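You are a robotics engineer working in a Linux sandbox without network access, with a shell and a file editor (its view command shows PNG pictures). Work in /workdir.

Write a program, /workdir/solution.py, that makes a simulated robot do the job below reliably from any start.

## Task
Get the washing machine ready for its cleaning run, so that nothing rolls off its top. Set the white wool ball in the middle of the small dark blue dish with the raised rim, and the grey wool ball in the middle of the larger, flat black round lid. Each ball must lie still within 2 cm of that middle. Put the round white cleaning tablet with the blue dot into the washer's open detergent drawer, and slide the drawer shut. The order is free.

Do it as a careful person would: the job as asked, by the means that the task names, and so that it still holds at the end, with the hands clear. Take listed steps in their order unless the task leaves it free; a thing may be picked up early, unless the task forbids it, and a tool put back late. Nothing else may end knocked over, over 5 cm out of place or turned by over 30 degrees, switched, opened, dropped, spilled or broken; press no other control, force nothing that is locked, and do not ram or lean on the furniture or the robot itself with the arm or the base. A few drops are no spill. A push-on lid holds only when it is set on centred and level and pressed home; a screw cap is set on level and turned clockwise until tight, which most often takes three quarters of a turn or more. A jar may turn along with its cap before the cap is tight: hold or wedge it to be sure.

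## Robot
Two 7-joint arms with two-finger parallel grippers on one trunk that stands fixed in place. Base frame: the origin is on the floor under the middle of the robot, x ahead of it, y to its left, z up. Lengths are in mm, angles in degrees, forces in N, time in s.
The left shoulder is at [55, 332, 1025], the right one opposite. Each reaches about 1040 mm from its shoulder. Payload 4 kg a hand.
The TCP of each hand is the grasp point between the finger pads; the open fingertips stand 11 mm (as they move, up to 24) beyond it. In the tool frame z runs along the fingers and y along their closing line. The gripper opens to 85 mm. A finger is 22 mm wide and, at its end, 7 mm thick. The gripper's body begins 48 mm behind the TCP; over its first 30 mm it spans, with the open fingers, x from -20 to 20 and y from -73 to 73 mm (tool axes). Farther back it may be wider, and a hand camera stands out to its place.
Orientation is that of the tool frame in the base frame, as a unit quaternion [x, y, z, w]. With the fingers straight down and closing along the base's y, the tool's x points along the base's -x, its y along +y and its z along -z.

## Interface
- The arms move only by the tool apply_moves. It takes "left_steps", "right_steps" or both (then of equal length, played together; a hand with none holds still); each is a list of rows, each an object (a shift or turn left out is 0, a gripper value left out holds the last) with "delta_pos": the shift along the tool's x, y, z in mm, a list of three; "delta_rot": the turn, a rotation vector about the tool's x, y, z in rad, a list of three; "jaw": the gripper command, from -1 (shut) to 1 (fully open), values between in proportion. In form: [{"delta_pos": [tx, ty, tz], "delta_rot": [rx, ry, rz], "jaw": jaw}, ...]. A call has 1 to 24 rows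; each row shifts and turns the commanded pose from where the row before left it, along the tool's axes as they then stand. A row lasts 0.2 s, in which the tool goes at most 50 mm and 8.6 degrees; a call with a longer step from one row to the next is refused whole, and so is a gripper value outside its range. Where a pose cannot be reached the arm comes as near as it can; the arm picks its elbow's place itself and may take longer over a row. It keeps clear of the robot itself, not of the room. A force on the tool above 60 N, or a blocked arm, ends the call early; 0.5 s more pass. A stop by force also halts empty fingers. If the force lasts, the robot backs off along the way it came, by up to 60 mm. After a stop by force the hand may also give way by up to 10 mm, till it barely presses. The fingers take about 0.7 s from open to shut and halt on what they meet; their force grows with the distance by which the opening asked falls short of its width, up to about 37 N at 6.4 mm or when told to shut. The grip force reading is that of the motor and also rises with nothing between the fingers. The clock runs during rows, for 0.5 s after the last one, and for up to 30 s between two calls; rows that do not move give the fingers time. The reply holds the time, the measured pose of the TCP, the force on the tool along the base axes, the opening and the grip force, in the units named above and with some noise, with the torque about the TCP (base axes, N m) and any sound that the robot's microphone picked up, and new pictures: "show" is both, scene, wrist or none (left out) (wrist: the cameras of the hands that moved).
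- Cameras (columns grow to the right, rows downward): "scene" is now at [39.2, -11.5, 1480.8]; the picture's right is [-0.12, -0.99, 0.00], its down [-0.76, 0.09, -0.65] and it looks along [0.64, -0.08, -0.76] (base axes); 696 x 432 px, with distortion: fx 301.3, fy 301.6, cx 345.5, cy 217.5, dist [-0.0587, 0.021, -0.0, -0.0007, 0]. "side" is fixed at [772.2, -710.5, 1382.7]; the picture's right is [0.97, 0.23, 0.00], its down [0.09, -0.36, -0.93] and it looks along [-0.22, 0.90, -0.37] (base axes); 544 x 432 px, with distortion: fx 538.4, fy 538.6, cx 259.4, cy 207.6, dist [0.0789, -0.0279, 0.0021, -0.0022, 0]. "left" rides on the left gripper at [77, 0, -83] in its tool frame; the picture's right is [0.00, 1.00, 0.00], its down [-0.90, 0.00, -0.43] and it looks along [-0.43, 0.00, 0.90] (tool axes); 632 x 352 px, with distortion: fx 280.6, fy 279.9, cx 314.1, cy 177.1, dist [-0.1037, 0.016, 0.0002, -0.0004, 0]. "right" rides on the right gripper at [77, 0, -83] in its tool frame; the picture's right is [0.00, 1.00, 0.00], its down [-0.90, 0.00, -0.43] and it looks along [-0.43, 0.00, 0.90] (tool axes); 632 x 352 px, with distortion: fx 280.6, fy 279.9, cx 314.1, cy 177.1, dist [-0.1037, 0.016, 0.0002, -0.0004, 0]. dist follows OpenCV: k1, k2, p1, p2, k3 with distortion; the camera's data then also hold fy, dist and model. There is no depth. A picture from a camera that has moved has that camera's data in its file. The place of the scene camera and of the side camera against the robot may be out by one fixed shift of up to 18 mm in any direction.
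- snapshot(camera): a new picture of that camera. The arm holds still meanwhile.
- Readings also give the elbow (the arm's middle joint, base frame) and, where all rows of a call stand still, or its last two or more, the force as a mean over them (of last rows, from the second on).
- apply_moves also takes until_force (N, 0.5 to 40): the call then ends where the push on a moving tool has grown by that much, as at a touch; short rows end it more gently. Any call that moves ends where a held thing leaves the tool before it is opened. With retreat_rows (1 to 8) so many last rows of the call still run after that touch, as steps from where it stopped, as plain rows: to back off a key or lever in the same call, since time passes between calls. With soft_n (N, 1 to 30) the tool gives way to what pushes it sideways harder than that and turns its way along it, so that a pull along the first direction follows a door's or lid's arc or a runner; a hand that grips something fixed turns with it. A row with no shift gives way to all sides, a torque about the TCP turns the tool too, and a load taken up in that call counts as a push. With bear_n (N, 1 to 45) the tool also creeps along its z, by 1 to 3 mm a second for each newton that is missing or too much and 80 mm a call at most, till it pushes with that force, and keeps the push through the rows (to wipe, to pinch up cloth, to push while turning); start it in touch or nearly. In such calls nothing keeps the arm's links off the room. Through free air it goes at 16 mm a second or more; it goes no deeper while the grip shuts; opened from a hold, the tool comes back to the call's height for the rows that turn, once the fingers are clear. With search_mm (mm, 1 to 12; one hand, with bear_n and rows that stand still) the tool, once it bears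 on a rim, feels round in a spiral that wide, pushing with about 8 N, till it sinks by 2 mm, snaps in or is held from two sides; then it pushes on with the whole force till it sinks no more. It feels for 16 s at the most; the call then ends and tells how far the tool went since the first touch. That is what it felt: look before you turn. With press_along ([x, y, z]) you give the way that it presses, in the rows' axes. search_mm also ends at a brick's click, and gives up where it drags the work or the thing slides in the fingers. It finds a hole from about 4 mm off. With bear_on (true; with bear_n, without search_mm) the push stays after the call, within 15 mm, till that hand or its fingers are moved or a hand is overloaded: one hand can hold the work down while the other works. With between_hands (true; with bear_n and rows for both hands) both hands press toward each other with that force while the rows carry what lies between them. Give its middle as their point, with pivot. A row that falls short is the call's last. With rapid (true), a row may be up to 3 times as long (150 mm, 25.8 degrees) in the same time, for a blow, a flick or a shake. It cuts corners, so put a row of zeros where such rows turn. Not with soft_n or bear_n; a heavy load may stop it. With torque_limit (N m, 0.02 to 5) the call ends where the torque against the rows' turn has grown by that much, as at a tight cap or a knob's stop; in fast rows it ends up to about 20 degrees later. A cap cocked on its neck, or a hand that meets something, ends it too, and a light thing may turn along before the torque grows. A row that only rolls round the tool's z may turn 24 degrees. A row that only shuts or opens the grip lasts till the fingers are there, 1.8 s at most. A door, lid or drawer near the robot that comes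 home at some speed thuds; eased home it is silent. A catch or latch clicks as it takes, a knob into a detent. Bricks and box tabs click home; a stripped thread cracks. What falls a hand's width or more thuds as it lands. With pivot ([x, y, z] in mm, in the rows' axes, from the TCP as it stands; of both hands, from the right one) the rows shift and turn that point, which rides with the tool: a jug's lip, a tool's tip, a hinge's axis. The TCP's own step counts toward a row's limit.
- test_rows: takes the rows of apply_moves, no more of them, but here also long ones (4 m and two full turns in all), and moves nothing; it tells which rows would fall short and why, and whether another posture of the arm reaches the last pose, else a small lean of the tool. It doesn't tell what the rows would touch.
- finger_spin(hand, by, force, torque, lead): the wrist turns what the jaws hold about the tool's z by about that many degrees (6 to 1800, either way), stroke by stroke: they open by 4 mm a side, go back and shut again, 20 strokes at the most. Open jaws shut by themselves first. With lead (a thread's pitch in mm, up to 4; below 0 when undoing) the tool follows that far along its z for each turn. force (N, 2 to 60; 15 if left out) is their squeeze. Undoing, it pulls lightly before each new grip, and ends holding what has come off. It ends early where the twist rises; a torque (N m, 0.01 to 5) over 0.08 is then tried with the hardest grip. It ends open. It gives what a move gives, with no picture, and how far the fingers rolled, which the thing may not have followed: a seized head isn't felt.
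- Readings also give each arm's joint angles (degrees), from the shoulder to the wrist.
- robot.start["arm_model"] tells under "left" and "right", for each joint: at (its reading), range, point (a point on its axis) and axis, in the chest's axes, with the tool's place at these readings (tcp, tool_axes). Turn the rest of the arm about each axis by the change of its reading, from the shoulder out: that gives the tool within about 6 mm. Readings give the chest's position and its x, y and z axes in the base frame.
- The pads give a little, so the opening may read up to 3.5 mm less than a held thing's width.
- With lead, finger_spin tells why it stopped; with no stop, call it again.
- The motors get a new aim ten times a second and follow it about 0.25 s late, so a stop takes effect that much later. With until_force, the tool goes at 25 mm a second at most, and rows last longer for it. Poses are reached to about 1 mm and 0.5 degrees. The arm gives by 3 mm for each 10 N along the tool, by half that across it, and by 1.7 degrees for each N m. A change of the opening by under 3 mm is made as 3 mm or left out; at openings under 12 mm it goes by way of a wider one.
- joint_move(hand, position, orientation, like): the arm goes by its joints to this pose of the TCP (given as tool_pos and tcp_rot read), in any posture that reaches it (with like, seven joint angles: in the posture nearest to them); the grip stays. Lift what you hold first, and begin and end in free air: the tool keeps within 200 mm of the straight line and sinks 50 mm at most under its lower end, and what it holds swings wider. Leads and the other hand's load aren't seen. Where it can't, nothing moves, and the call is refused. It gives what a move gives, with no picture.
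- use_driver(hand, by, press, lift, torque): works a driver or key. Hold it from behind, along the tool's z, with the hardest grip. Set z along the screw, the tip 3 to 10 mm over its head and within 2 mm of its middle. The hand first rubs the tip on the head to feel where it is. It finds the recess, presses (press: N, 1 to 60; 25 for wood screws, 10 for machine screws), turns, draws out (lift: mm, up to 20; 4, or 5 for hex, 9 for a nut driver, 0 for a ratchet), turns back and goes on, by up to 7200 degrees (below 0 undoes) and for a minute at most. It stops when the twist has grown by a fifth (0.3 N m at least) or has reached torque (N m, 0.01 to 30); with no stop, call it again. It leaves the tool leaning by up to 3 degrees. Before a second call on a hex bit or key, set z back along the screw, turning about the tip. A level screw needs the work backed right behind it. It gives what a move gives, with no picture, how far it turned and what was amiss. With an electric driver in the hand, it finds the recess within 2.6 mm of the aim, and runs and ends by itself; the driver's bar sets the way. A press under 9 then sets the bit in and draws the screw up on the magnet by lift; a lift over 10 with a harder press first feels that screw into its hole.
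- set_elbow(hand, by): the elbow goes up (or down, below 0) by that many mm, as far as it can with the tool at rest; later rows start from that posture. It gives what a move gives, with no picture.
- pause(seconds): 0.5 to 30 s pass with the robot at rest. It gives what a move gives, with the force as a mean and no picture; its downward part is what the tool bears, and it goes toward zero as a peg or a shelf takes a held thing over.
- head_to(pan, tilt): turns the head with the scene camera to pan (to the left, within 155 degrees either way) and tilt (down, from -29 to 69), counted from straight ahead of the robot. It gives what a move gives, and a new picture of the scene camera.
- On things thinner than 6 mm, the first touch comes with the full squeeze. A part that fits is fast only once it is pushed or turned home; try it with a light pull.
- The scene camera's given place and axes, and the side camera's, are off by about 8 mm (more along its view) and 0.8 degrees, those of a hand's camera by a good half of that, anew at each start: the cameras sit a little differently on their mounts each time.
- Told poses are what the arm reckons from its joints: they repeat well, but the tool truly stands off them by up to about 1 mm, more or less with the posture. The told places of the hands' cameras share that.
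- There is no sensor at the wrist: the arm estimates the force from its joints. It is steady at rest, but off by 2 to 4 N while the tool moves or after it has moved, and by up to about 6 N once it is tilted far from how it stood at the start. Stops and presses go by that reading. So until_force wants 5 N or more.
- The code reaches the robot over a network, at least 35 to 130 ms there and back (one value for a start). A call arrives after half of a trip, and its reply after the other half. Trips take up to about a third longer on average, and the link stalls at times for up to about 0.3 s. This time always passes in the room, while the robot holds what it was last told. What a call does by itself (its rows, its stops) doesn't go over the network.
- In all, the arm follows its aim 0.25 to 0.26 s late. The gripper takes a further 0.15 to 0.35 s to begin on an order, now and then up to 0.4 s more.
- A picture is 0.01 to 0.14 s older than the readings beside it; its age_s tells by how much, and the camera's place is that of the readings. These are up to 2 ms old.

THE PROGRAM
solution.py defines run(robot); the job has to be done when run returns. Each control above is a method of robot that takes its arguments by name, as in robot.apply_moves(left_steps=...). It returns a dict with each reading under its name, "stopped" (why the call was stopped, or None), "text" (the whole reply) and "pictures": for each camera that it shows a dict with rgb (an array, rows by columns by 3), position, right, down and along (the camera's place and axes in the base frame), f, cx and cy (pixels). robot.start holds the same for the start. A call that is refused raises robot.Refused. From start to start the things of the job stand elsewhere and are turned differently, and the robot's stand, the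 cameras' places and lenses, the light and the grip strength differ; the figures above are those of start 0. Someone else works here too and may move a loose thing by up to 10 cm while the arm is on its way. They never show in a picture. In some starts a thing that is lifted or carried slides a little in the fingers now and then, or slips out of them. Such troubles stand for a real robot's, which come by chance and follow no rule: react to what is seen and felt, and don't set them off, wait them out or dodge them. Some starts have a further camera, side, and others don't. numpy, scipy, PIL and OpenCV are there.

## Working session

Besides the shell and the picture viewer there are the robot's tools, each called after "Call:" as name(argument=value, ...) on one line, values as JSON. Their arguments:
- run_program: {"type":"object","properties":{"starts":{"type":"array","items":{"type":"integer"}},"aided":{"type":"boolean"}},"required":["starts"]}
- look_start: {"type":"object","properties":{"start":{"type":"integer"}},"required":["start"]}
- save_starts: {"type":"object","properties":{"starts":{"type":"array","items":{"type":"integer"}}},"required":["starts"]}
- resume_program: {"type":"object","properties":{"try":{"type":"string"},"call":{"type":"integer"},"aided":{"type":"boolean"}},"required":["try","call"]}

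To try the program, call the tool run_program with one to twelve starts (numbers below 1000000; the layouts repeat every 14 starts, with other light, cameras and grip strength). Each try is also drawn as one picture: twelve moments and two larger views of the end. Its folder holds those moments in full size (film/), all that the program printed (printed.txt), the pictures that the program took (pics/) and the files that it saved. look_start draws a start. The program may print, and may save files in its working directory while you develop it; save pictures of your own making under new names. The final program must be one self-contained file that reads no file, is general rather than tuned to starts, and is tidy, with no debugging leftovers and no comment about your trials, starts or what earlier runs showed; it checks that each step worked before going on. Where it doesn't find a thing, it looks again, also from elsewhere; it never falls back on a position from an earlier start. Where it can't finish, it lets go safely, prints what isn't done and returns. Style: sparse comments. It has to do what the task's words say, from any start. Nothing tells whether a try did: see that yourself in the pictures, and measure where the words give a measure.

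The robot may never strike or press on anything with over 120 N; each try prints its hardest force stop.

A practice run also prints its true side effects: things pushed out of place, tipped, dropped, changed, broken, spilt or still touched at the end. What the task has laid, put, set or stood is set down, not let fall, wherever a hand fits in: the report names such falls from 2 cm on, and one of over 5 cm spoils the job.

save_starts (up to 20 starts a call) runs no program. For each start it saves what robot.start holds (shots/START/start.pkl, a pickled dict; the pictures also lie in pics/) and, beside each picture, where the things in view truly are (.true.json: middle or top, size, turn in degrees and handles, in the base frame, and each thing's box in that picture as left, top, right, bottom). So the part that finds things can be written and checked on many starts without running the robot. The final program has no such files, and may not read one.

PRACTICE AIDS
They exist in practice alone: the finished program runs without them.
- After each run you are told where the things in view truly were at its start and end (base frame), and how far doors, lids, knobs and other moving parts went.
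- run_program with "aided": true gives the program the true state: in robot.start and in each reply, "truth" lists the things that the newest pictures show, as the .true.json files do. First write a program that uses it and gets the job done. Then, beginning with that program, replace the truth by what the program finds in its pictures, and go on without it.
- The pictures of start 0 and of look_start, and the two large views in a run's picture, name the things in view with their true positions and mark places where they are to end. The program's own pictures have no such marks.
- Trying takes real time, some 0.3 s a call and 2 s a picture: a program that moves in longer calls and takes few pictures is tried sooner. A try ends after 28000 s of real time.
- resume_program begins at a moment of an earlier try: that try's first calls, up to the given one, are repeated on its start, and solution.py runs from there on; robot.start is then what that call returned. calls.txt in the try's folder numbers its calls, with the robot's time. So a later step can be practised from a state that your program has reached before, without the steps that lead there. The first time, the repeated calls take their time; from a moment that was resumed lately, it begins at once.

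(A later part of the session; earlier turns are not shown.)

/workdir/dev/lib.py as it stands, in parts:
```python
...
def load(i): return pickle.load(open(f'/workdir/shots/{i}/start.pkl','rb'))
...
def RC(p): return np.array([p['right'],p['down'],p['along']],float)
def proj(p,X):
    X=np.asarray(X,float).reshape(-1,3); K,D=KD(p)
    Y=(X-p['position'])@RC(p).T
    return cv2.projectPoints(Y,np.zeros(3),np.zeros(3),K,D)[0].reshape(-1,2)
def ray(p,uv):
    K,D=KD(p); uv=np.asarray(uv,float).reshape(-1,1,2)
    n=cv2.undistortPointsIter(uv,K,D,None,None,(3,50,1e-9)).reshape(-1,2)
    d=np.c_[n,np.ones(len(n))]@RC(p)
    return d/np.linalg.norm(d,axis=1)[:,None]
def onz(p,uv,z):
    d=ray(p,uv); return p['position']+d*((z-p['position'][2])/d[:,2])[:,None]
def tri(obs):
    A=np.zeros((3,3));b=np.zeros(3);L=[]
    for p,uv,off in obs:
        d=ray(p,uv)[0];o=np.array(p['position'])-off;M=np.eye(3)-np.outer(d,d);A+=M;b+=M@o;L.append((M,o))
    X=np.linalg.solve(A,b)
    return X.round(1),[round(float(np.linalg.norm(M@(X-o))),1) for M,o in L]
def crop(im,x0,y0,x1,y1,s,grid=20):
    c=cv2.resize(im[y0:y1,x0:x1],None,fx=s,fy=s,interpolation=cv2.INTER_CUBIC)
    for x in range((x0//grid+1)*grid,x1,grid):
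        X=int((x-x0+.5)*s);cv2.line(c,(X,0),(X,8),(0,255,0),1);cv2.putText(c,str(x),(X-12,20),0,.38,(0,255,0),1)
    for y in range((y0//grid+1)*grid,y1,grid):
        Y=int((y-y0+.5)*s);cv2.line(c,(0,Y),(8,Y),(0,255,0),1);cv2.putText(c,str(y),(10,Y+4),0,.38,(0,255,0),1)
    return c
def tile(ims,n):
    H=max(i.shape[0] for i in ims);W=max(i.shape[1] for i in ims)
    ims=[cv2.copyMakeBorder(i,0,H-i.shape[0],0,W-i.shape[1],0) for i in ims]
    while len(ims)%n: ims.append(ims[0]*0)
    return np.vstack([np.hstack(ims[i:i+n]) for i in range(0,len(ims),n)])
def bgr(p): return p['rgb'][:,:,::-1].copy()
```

View /workdir/dev/m0.png

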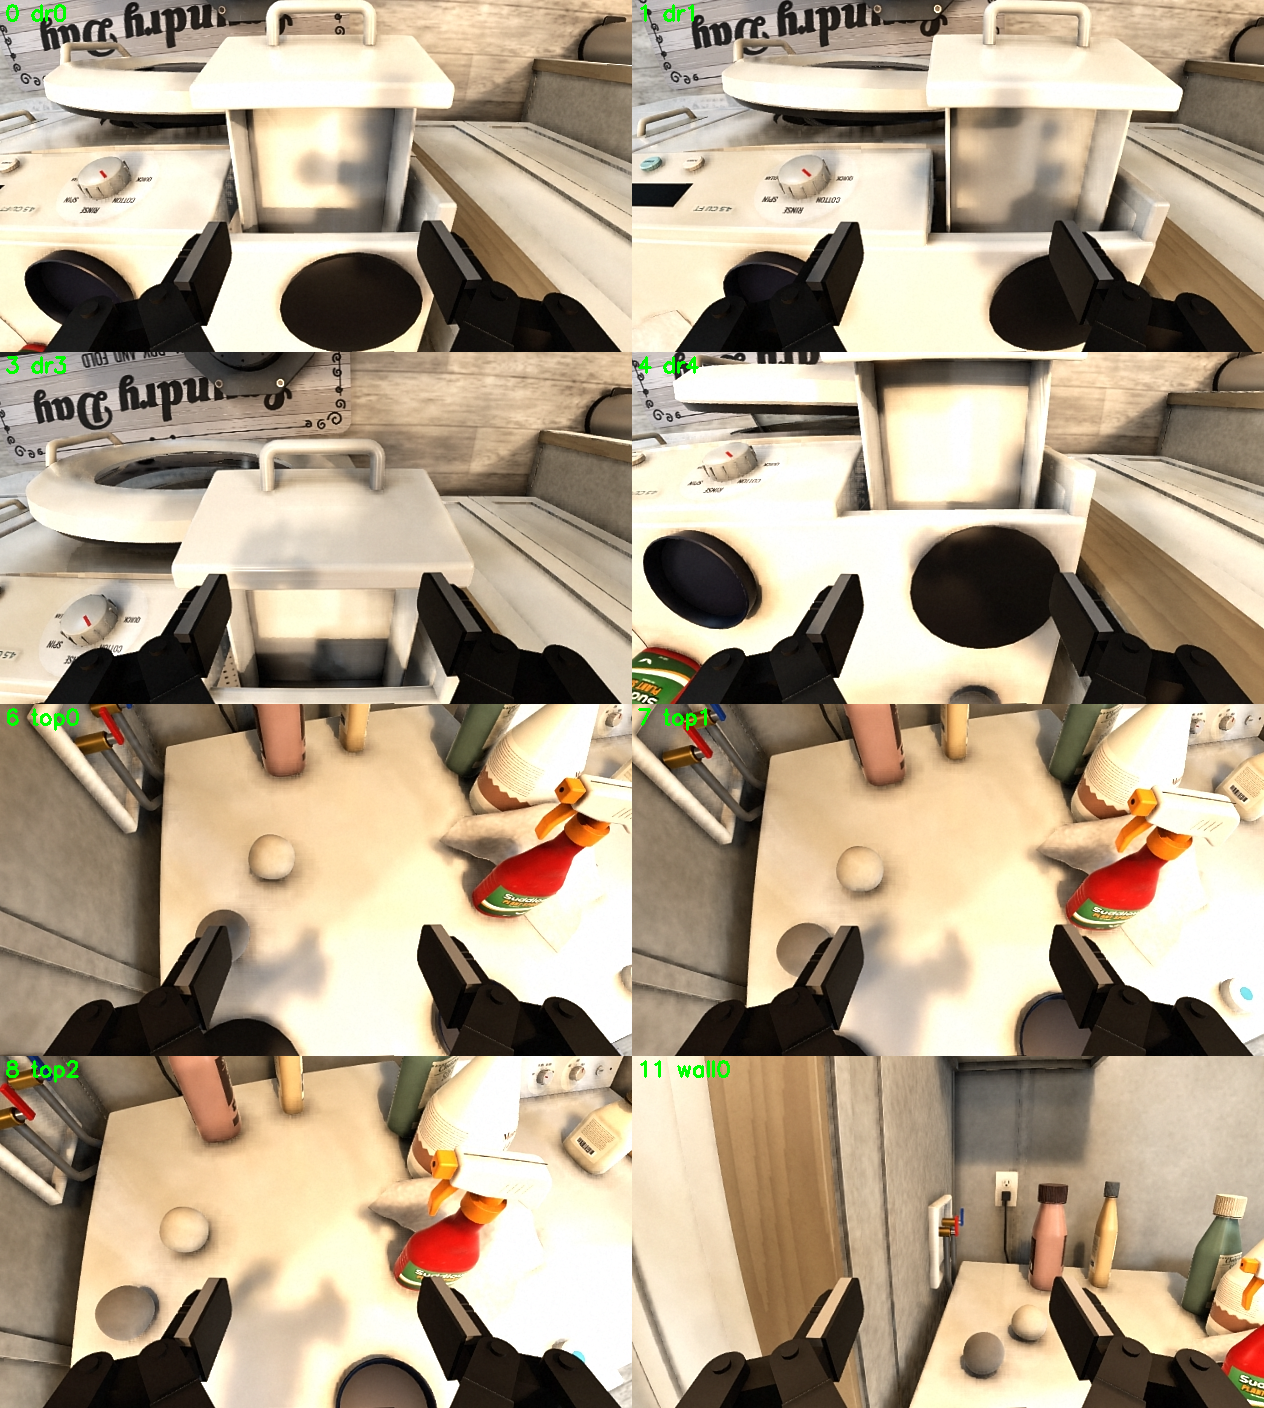

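View /workdir/dev/m1.png

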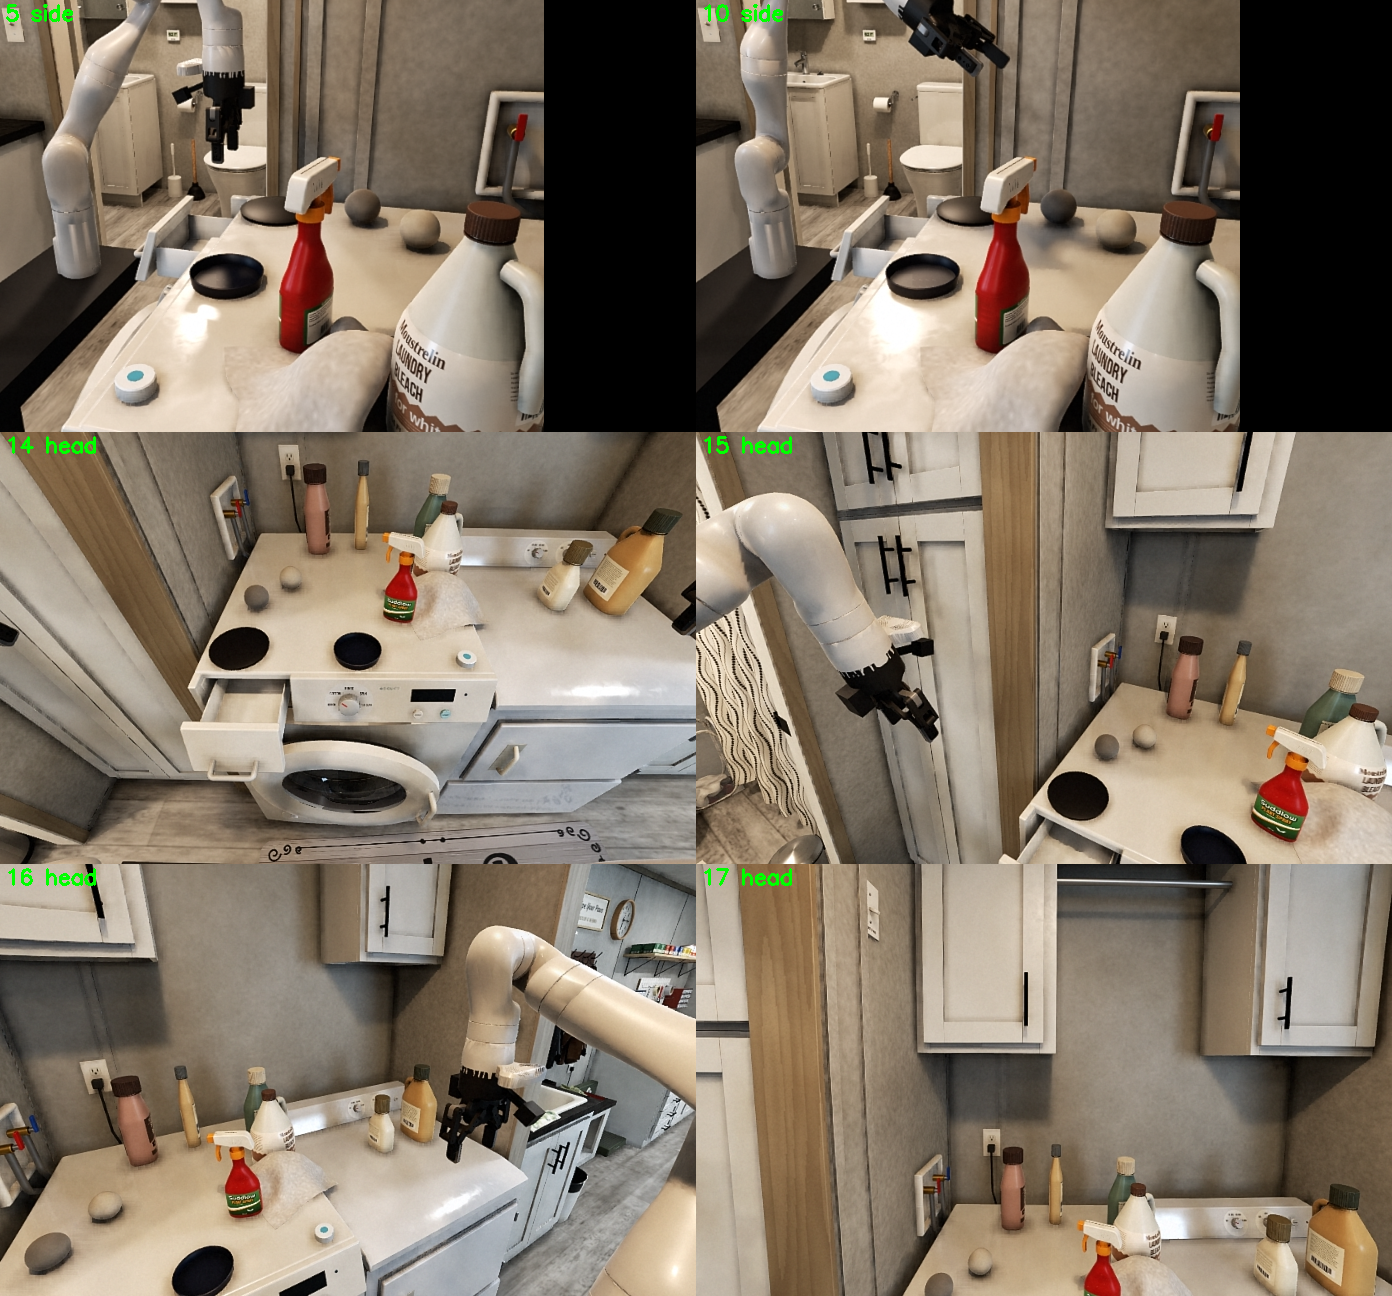

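```bash
cd /workdir/dev; python3 - <<'E'
from lib import *
L=pickle.load(open('/workdir/runs/002_start0/log.pkl','rb'))
P=[l[2]['pictures'][l[1]] for l in L]
g=lambda im:(255*(im/255.)**2).astype(np.uint8)
cv2.imwrite('m0.png',tile([crop(g(bgr(P[0])),170,0,480,260,2.4),crop(g(bgr(P[1])),270,0,580,260,2.4),crop(g(bgr(P[3])),160,80,480,350,2.4),crop(g(bgr(P[2])),60,0,380,260,2.4)],2))
E
```

```text
(no output)
```

View /workdir/dev/m0.png

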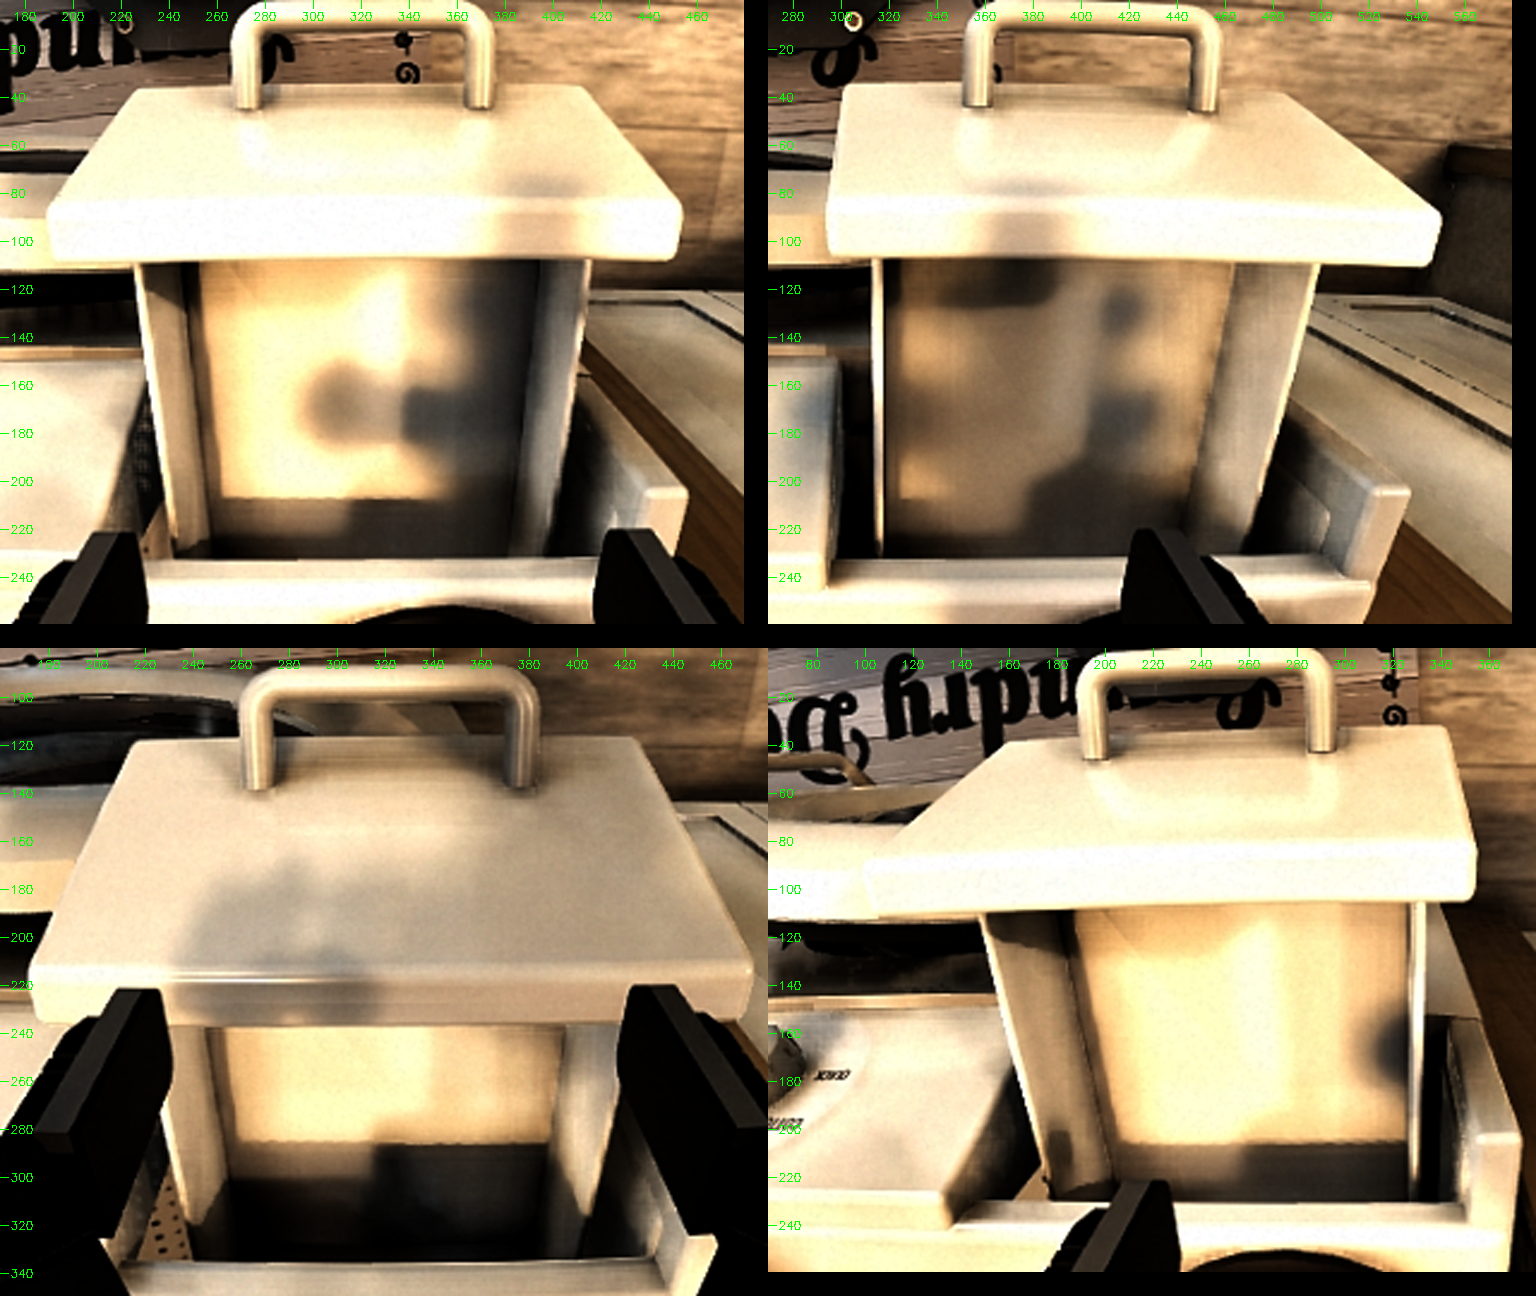

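```bash
cd /workdir/dev; python3 - <<'E'
from lib import *
L=pickle.load(open('/workdir/runs/002_start0/log.pkl','rb'))
P=[l[2]['pictures'][l[1]] for l in L]
org={0:(170,0,0,0),1:(270,0,768,0),3:(160,80,0,648),2:(60,0,768,648)}
def T(name,**k):
    obs=[]
    for v,(x,y) in k.items():
        v=int(v[1:]);o=org[v]
        obs.append((P[v],(o[0]+(x-o[2])/2.4-.5,o[1]+(y-o[3])/2.4-.5),0))
    print(name,*tri(obs))
T('TFL',v0=(48,205),v1=(827,203),v3=(29,972))
T('TBL',v0=(52,262),v1=(829,256),v3=(36,1022))
T('TFR',v0=(683,205),v1=(1441,213),v3=(753,968),v2=(1477,848))
T('TBR',v0=(679,259),v1=(1432,266),v3=(745,1020),v2=(1474,900))
T('BL',v0=(135,89),v1=(843,84),v3=(133,741),v2=(1008,742))
T('BR',v0=(583,86),v1=(1285,93),v3=(636,738),v2=(1445,727))
T('hfootL',v0=(247,108),v1=(977,105),v3=(258,790),v2=(1097,760))
T('hfootR',v0=(480,107),v1=(1205,111),v3=(522,788),v2=(1322,750))
T('hcornL',v0=(248,22),v1=(980,18),v3=(260,690),v2=(1094,672))
T('hcornR',v0=(478,22),v1=(1205,25),v3=(520,690),v2=(1318,662))
T('cheek outer',v0=(688,490),v1=(1410,487),v3=(717,1237),v2=(1521,1135))
T('cheek inner',v0=(647,488),v1=(1374,487),v2=(1478,1135))
T('panel corner top',v1=(828,586),v2=(945,1228))
T('wallL at panel',v0=(138,264),v1=(877,260),v2=(982,914))
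T('wallR at panel',v0=(588,260),v1=(1316,264),v2=(1421,902))
T('floorL',v0=(200,264),v2=(1073,912))
T('floorR',v0=(542,262),v1=(1233,263))
for v,y in ((0,232.3),(1,232),(3,335),(4,158)):
    print(v,[onz(P[v],[(330,y)],z).round(1)[0] for z in (970,960,950)])
# room
def U(name,*a): print(name,*tri([(P[v],uv,0) for v,uv in a]))
for v in (11,12,13): print(P[v]['position'])
print('top edge',onz(P[6],[(167,42),(160,200),(160,280)],970).round())
print('bottle feet',onz(P[6],[(285,72),(355,48),(500,108),(462,68),(505,212)],970).round())
cv2.imwrite('m0.png',tile([crop(bgr(P[v]),0,0,632,352,1.2,40) for v in (11,12,13,9)],2))
E
```

```text
TFL [347.7 134.3 954.8] [1.1, 0.8, 0.6]
TBL [363.8 133.8 956.6] [0.1, 0.2, 0.2]
TFR [346.5 328.4 957.2] [0.5, 0.9, 0.5, 1.1]
TBR [362.3 328.6 959.8] [0.3, 0.1, 0.2, 0.4]
BL [311.3 134.1 845.2] [0.4, 0.4, 0.8, 0.7]
BR [309.8 327.7 851.7] [0.4, 0.6, 0.7, 0.6]
hfootL [320.6 187.8 880.7] [0.6, 1.0, 1.0, 1.0]
hfootR [319.6 277.7 883.7] [0.3, 0.7, 0.8, 0.3]
hcornL [288.3 188.6 872.1] [0.4, 0.8, 0.9, 0.1]
hcornR [288.  276.5 874.9] [0.4, 0.9, 0.6, 0.3]
cheek outer [442.7 344.4 966. ] [2.0, 1.0, 6.3, 4.0]
cheek inner [444.9 334.4 959.8] [0.4, 0.1, 0.2]
panel corner top [483.7 130.8 966. ] [0.4, 0.4]
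wallL at panel [373.5 148.7 916.6] [0.1, 0.1, 0.3]
wallR at panel [371.3 314.8 918.9] [0.1, 0.1, 0.2]
floorL [384.8 160.7 864.2] [0.2, 0.2]
floorR [385.5 317.  853.2] [0.4, 0.4]
0 [array([466.9, 239.4, 970. ]), array([474.3, 240.1, 960. ]), array([481.8, 240.9, 950. ])]
1 [array([467.2, 161.8, 970. ]), array([474.7, 162.4, 960. ]), array([482.1, 163.1, 950. ])]
3 [array([446.6, 237.9, 970. ]), array([461.1, 238.7, 960. ]), array([475.7, 239.6, 950. ])]
4 [array([477. , 238.4, 970. ]), array([480.9, 239. , 960. ]), array([484.9, 239.6, 950. ])]
[ 354.7  234.2 1312.1]
[ 356.4  134.  1311.5]
[ 355.4  133.8 1412.2]
top edge [[1208.  333.  970.]
 [ 816.  335.  970.]
 [ 700.  336.  970.]]
bottle feet [[1033.  103.  970.]
 [1069.  -52.  970.]
 [ 847. -257.  970.]
 [ 961. -243.  970.]
 [ 667. -144.  970.]]
```

View /workdir/dev/m0.png

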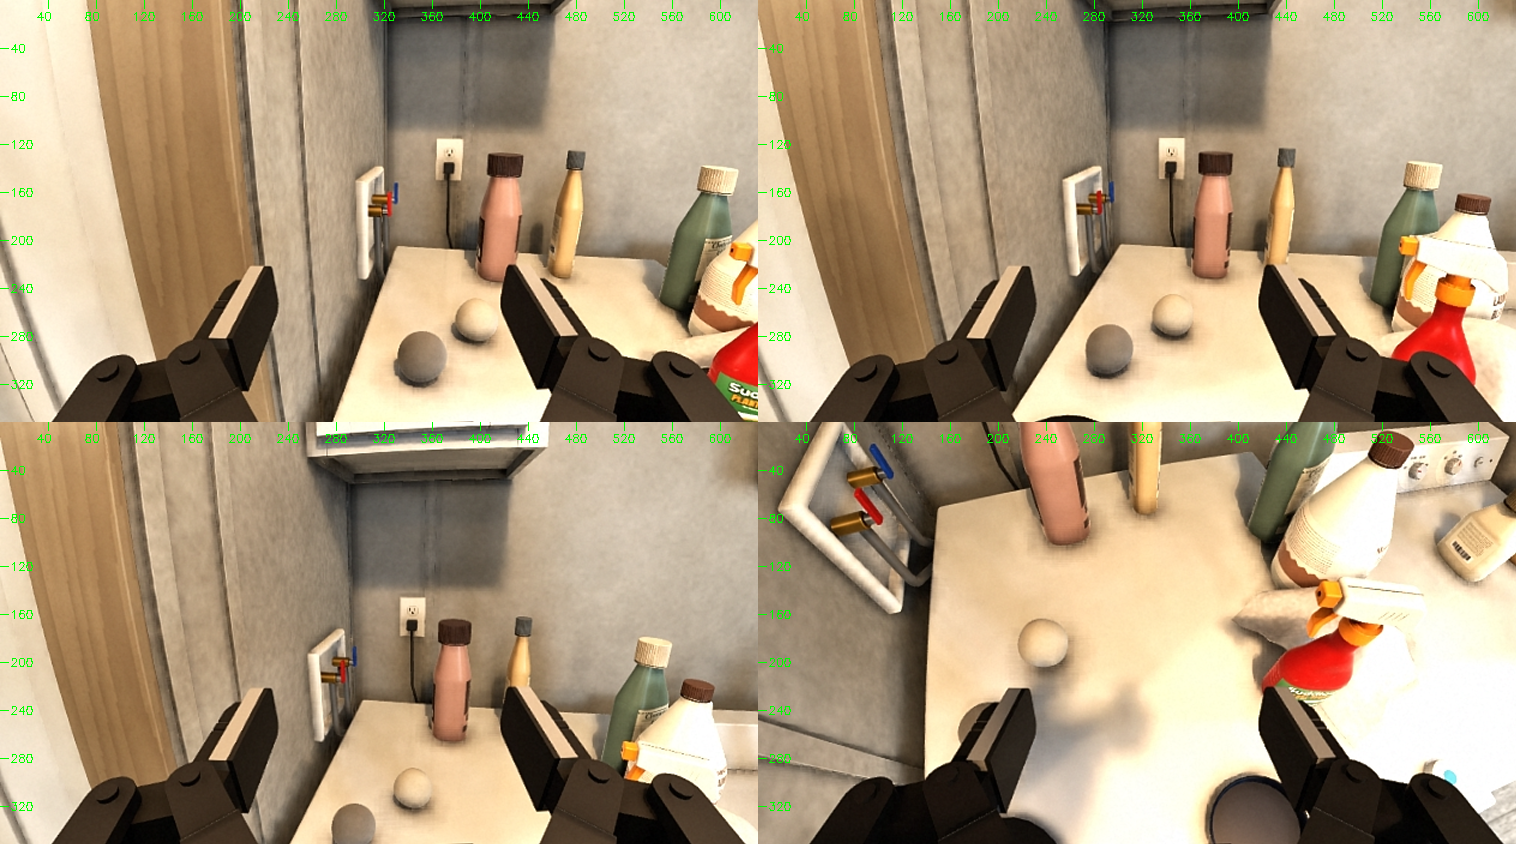

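```bash
cd /workdir/dev; cat > t2.py <<'E'
from lib import *
import time
L=pickle.load(open('/workdir/runs/002_start0/log.pkl','rb'))
P=[l[2]['pictures'][l[1]] for l in L]
def vert(a,b):
    (p,u),(q,v)=a,b
    d=ray(p,u)[0][:2];e=ray(q,v)[0][:2]
    t=np.linalg.solve(np.c_[d,-e],(q['position']-p['position'])[:2]); return (p['position'][:2]+t[0]*d).round()
print('wood right edge',vert((P[11],(203,120)),(P[12],(128,120))))
print('wood left edge',vert((P[11],(96,120)),(P[12],(43,120))))
print('strip',vert((P[11],(251,120)),(P[12],(185,120))))
print('box',tri([(P[11],(297,151),0),(P[12],(254,150),0),(P[13],(257,195),0)]))
print('valve',tri([(P[11],(325,165),0),(P[12],(284,164),0),(P[13],(285,205),0)]))
print('bleach cap',tri([(P[12],(596,165),0),(P[13],(582,219),0),(P[9],(529,20),0)]))
print('teal cap',tri([(P[11],(599,141),0),(P[12],(554,137),0),(P[13],(545,184),0)]))
print('nozzle',tri([(P[11],(617,210),0),(P[12],(541,204),0),(P[13],(525,273),0),(P[9],(472,143),0)]))
print('cab',tri([(P[12],(425,13),0),(P[13],(423,46),0)]))
E
python3 t2.py
cat > t3.py <<'E'
from lib import *
import time
L=pickle.load(open('/workdir/runs/002_start0/log.pkl','rb'))
P=[l[2]['pictures'][l[1]] for l in L]
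def pr(p,X):
    Y=(X-p['position']).astype(np.float32)@RC(p).T.astype(np.float32)
    x=Y[...,0]/Y[...,2];y=Y[...,1]/Y[...,2];r=x*x+y*y;k1,k2,p1,p2,k3=map(float,p['dist'])
    g=1+r*(k1+r*k2)
    return (p['f']*(x*g+2*p1*x*y+p2*(r+2*x*x))+p['cx']),(p['fy']*(y*g+p1*(r+2*y*y)+2*p2*x*y)+p['cy'])
def feat(p):
    im=cv2.GaussianBlur(p['rgb'].astype(np.float32),(0,0),.8)
    return im-cv2.GaussianBlur(im,(0,0),3)
t=time.time()
ref=P[7];oth=[P[6],P[8],P[9]]
H,W=ref['rgb'].shape[:2]
uv=np.stack(np.meshgrid(np.arange(W),np.arange(H)),-1).reshape(-1,2)
d=ray(ref,uv).reshape(H,W,3).astype(np.float32)
F=feat(ref);Fo=[feat(o) for o in oth]
box=lambda a:cv2.boxFilter(a,-1,(7,7))
S=lambda a:a[...,0]+a[...,1]+a[...,2]
e0=box(S(F*F))
inv=np.linspace(1/1000,1/150,100)
sc=np.zeros((len(inv),H,W),np.float32)
for k,q in enumerate(inv):
    X=ref['position']+d/q;s=[]
    for o,f in zip(oth,Fo):
        u,v=pr(o,X);g=cv2.remap(f,u,v,cv2.INTER_LINEAR)
        s.append(box(S(F*g))/np.sqrt((e0+10)*(box(S(g*g))+10)))
    s=np.array(s);sc[k]=(s.sum(0)-s.min(0))/2*0.7+0.3*s.mean(0)
k=sc.argmax(0);b=sc.max(0)
X=ref['position']+d/inv[k][...,None]
ok=(b>.8)&(k>0)&(k<len(inv)-1)&(e0>60)
print(time.time()-t,ok.sum())
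col=cv2.applyColorMap(np.clip((X[...,2]-950)/300*255,0,255).astype(np.uint8),cv2.COLORMAP_JET)
im=bgr(ref)//2;im[ok]=col[ok]
top=np.zeros((800,800,3),np.uint8);Q=X[ok];o=np.argsort(Q[:,2])
for q,c in zip(Q[o],col[ok][o]):
    if q[2]>990: cv2.circle(top,(int(420-q[1]),int(1250-q[0])),1,c.tolist(),-1)
for x in range(500,1250,100): cv2.putText(top,str(x),(0,1250-x),0,.4,(255,255,255))
for y in range(-300,400,100): cv2.putText(top,str(y),(420-y,790),0,.4,(255,255,255))
cv2.imwrite('m0.png',tile([im,top],2))
E
python3 t3.py
```

```text
wood right edge [632. 405.]
wood left edge [645. 570.]
strip [710. 382.]
box (array([ 930.9,  371.7, 1204.7]), [1.5, 0.3, 1.6])
valve (array([ 977.3,  318.1, 1165.5]), [1.1, 0.8, 0.4])
bleach cap (array([ 847.8, -259.7, 1215.4]), [2.7, 5.4, 8.0])
teal cap (array([ 975.4, -262.9, 1247.4]), [0.5, 1.1, 0.9])
nozzle (array([ 704.7,  -89.5, 1191.1]), [1.9, 1.1, 3.8, 5.6])
cab (array([1383. ,  -50.4, 1596.2]), [0.8, 0.8])
1.87642240524292 43787
```

View /workdir/dev/m0.png

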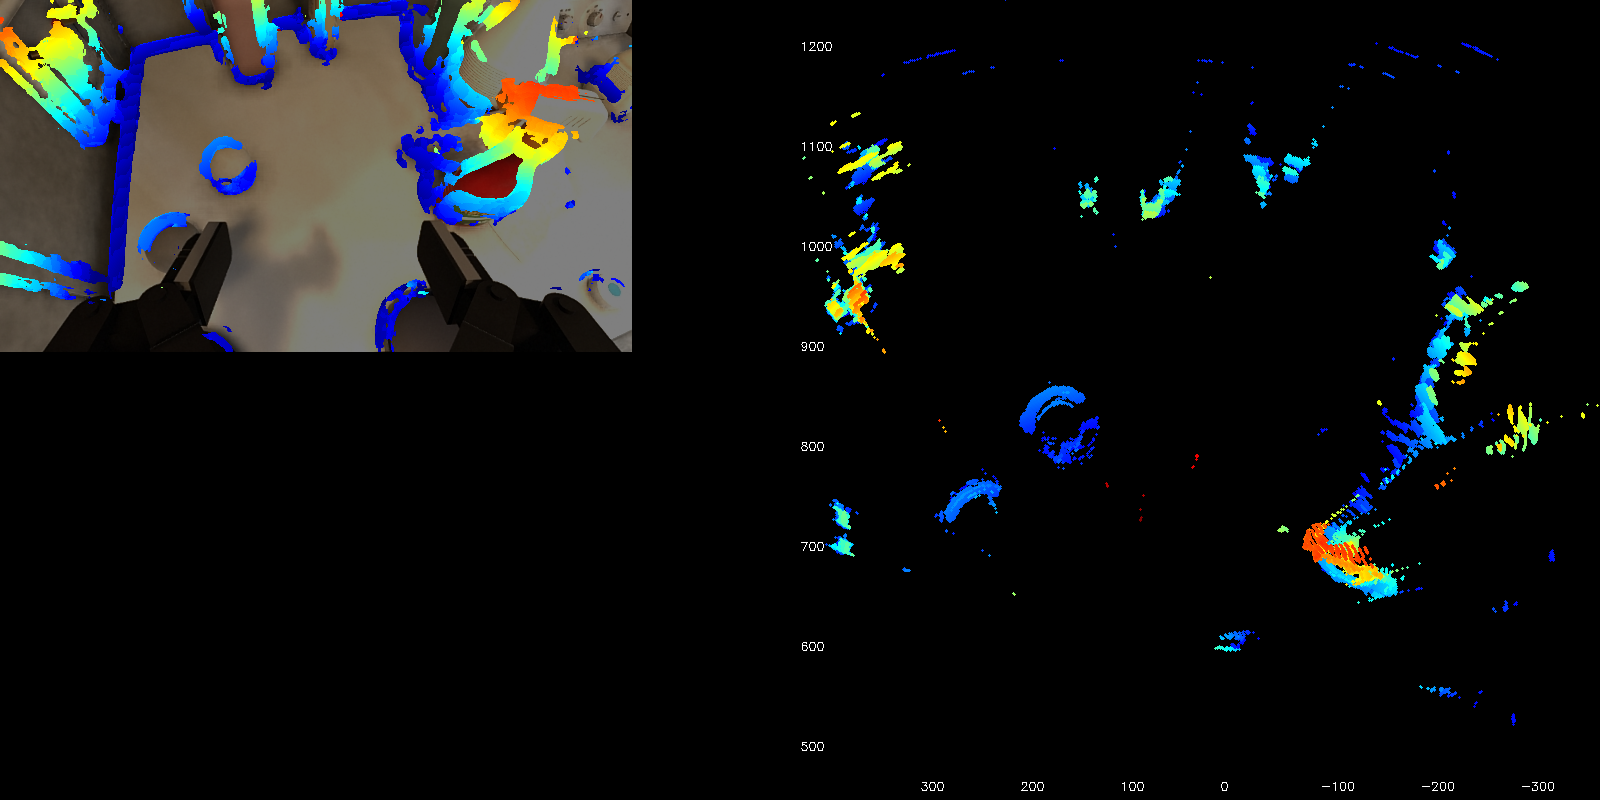

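```bash
cd /workdir/dev; cat > t4.py <<'E'
from lib import *
ims=[]
for i,h in [(0,'left'),(1,'left'),(2,'right'),(4,'right')]:
    s=load(i);p=s['pictures'][h]
    R=Rot.from_quat(s[h+'_tcp_rot']).as_matrix();t=np.array(s[h+'_tool_pos'])
    print((p['position']-t)@R, (RC(p)@R).round(4).tolist())
    x0,y0,S=140,200,4
    c=cv2.resize((255*(bgr(p)/255.)**.6).astype(np.uint8)[y0:352,x0:500],None,fx=S,fy=S,interpolation=cv2.INTER_CUBIC)
    for sg in (-1,1):
        V=np.array([[x,sg*y,z] for x in(-11,11) for y in(42.6,49.6) for z in(11,-26)])
        uv=(proj(p,t+V@R.T)-[x0,y0]+.5)*S
        for a in range(8):
            for b in (1,2,4):
                if a&b==0: cv2.line(c,tuple(uv[a].astype(int)),tuple(uv[a|b].astype(int)),(0,255,0),1)
    ims.append(c)
cv2.imwrite('m0.png',cv2.resize(tile(ims,2),None,fx=.55,fy=.55,interpolation=cv2.INTER_AREA))
E
python3 t4.py
```

```text
[ 77.70250899  -1.00898746 -83.90501797] [[-0.0011, 1.0, 0.0], [-0.9022, -0.001, -0.4313], [-0.4313, -0.0005, 0.9022]]
[ 78.1  -1.2 -83.8] [[-0.0009, 1.0, 0.0007], [-0.9025, -0.0005, -0.4307], [-0.4307, -0.001, 0.9025]]
[ 77.6032448    1.54479676 -84.2       ] [[0.0008, 1.0, 0.0011], [-0.9024, 0.0012, -0.4309], [-0.4309, -0.0006, 0.9024]]
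[ 77.8          1.53159677 -84.2032316 ] [[-0.0007, 1.0, -0.0013], [-0.9026, -0.0012, -0.4305], [-0.4305, 0.0009, 0.9026]]
```

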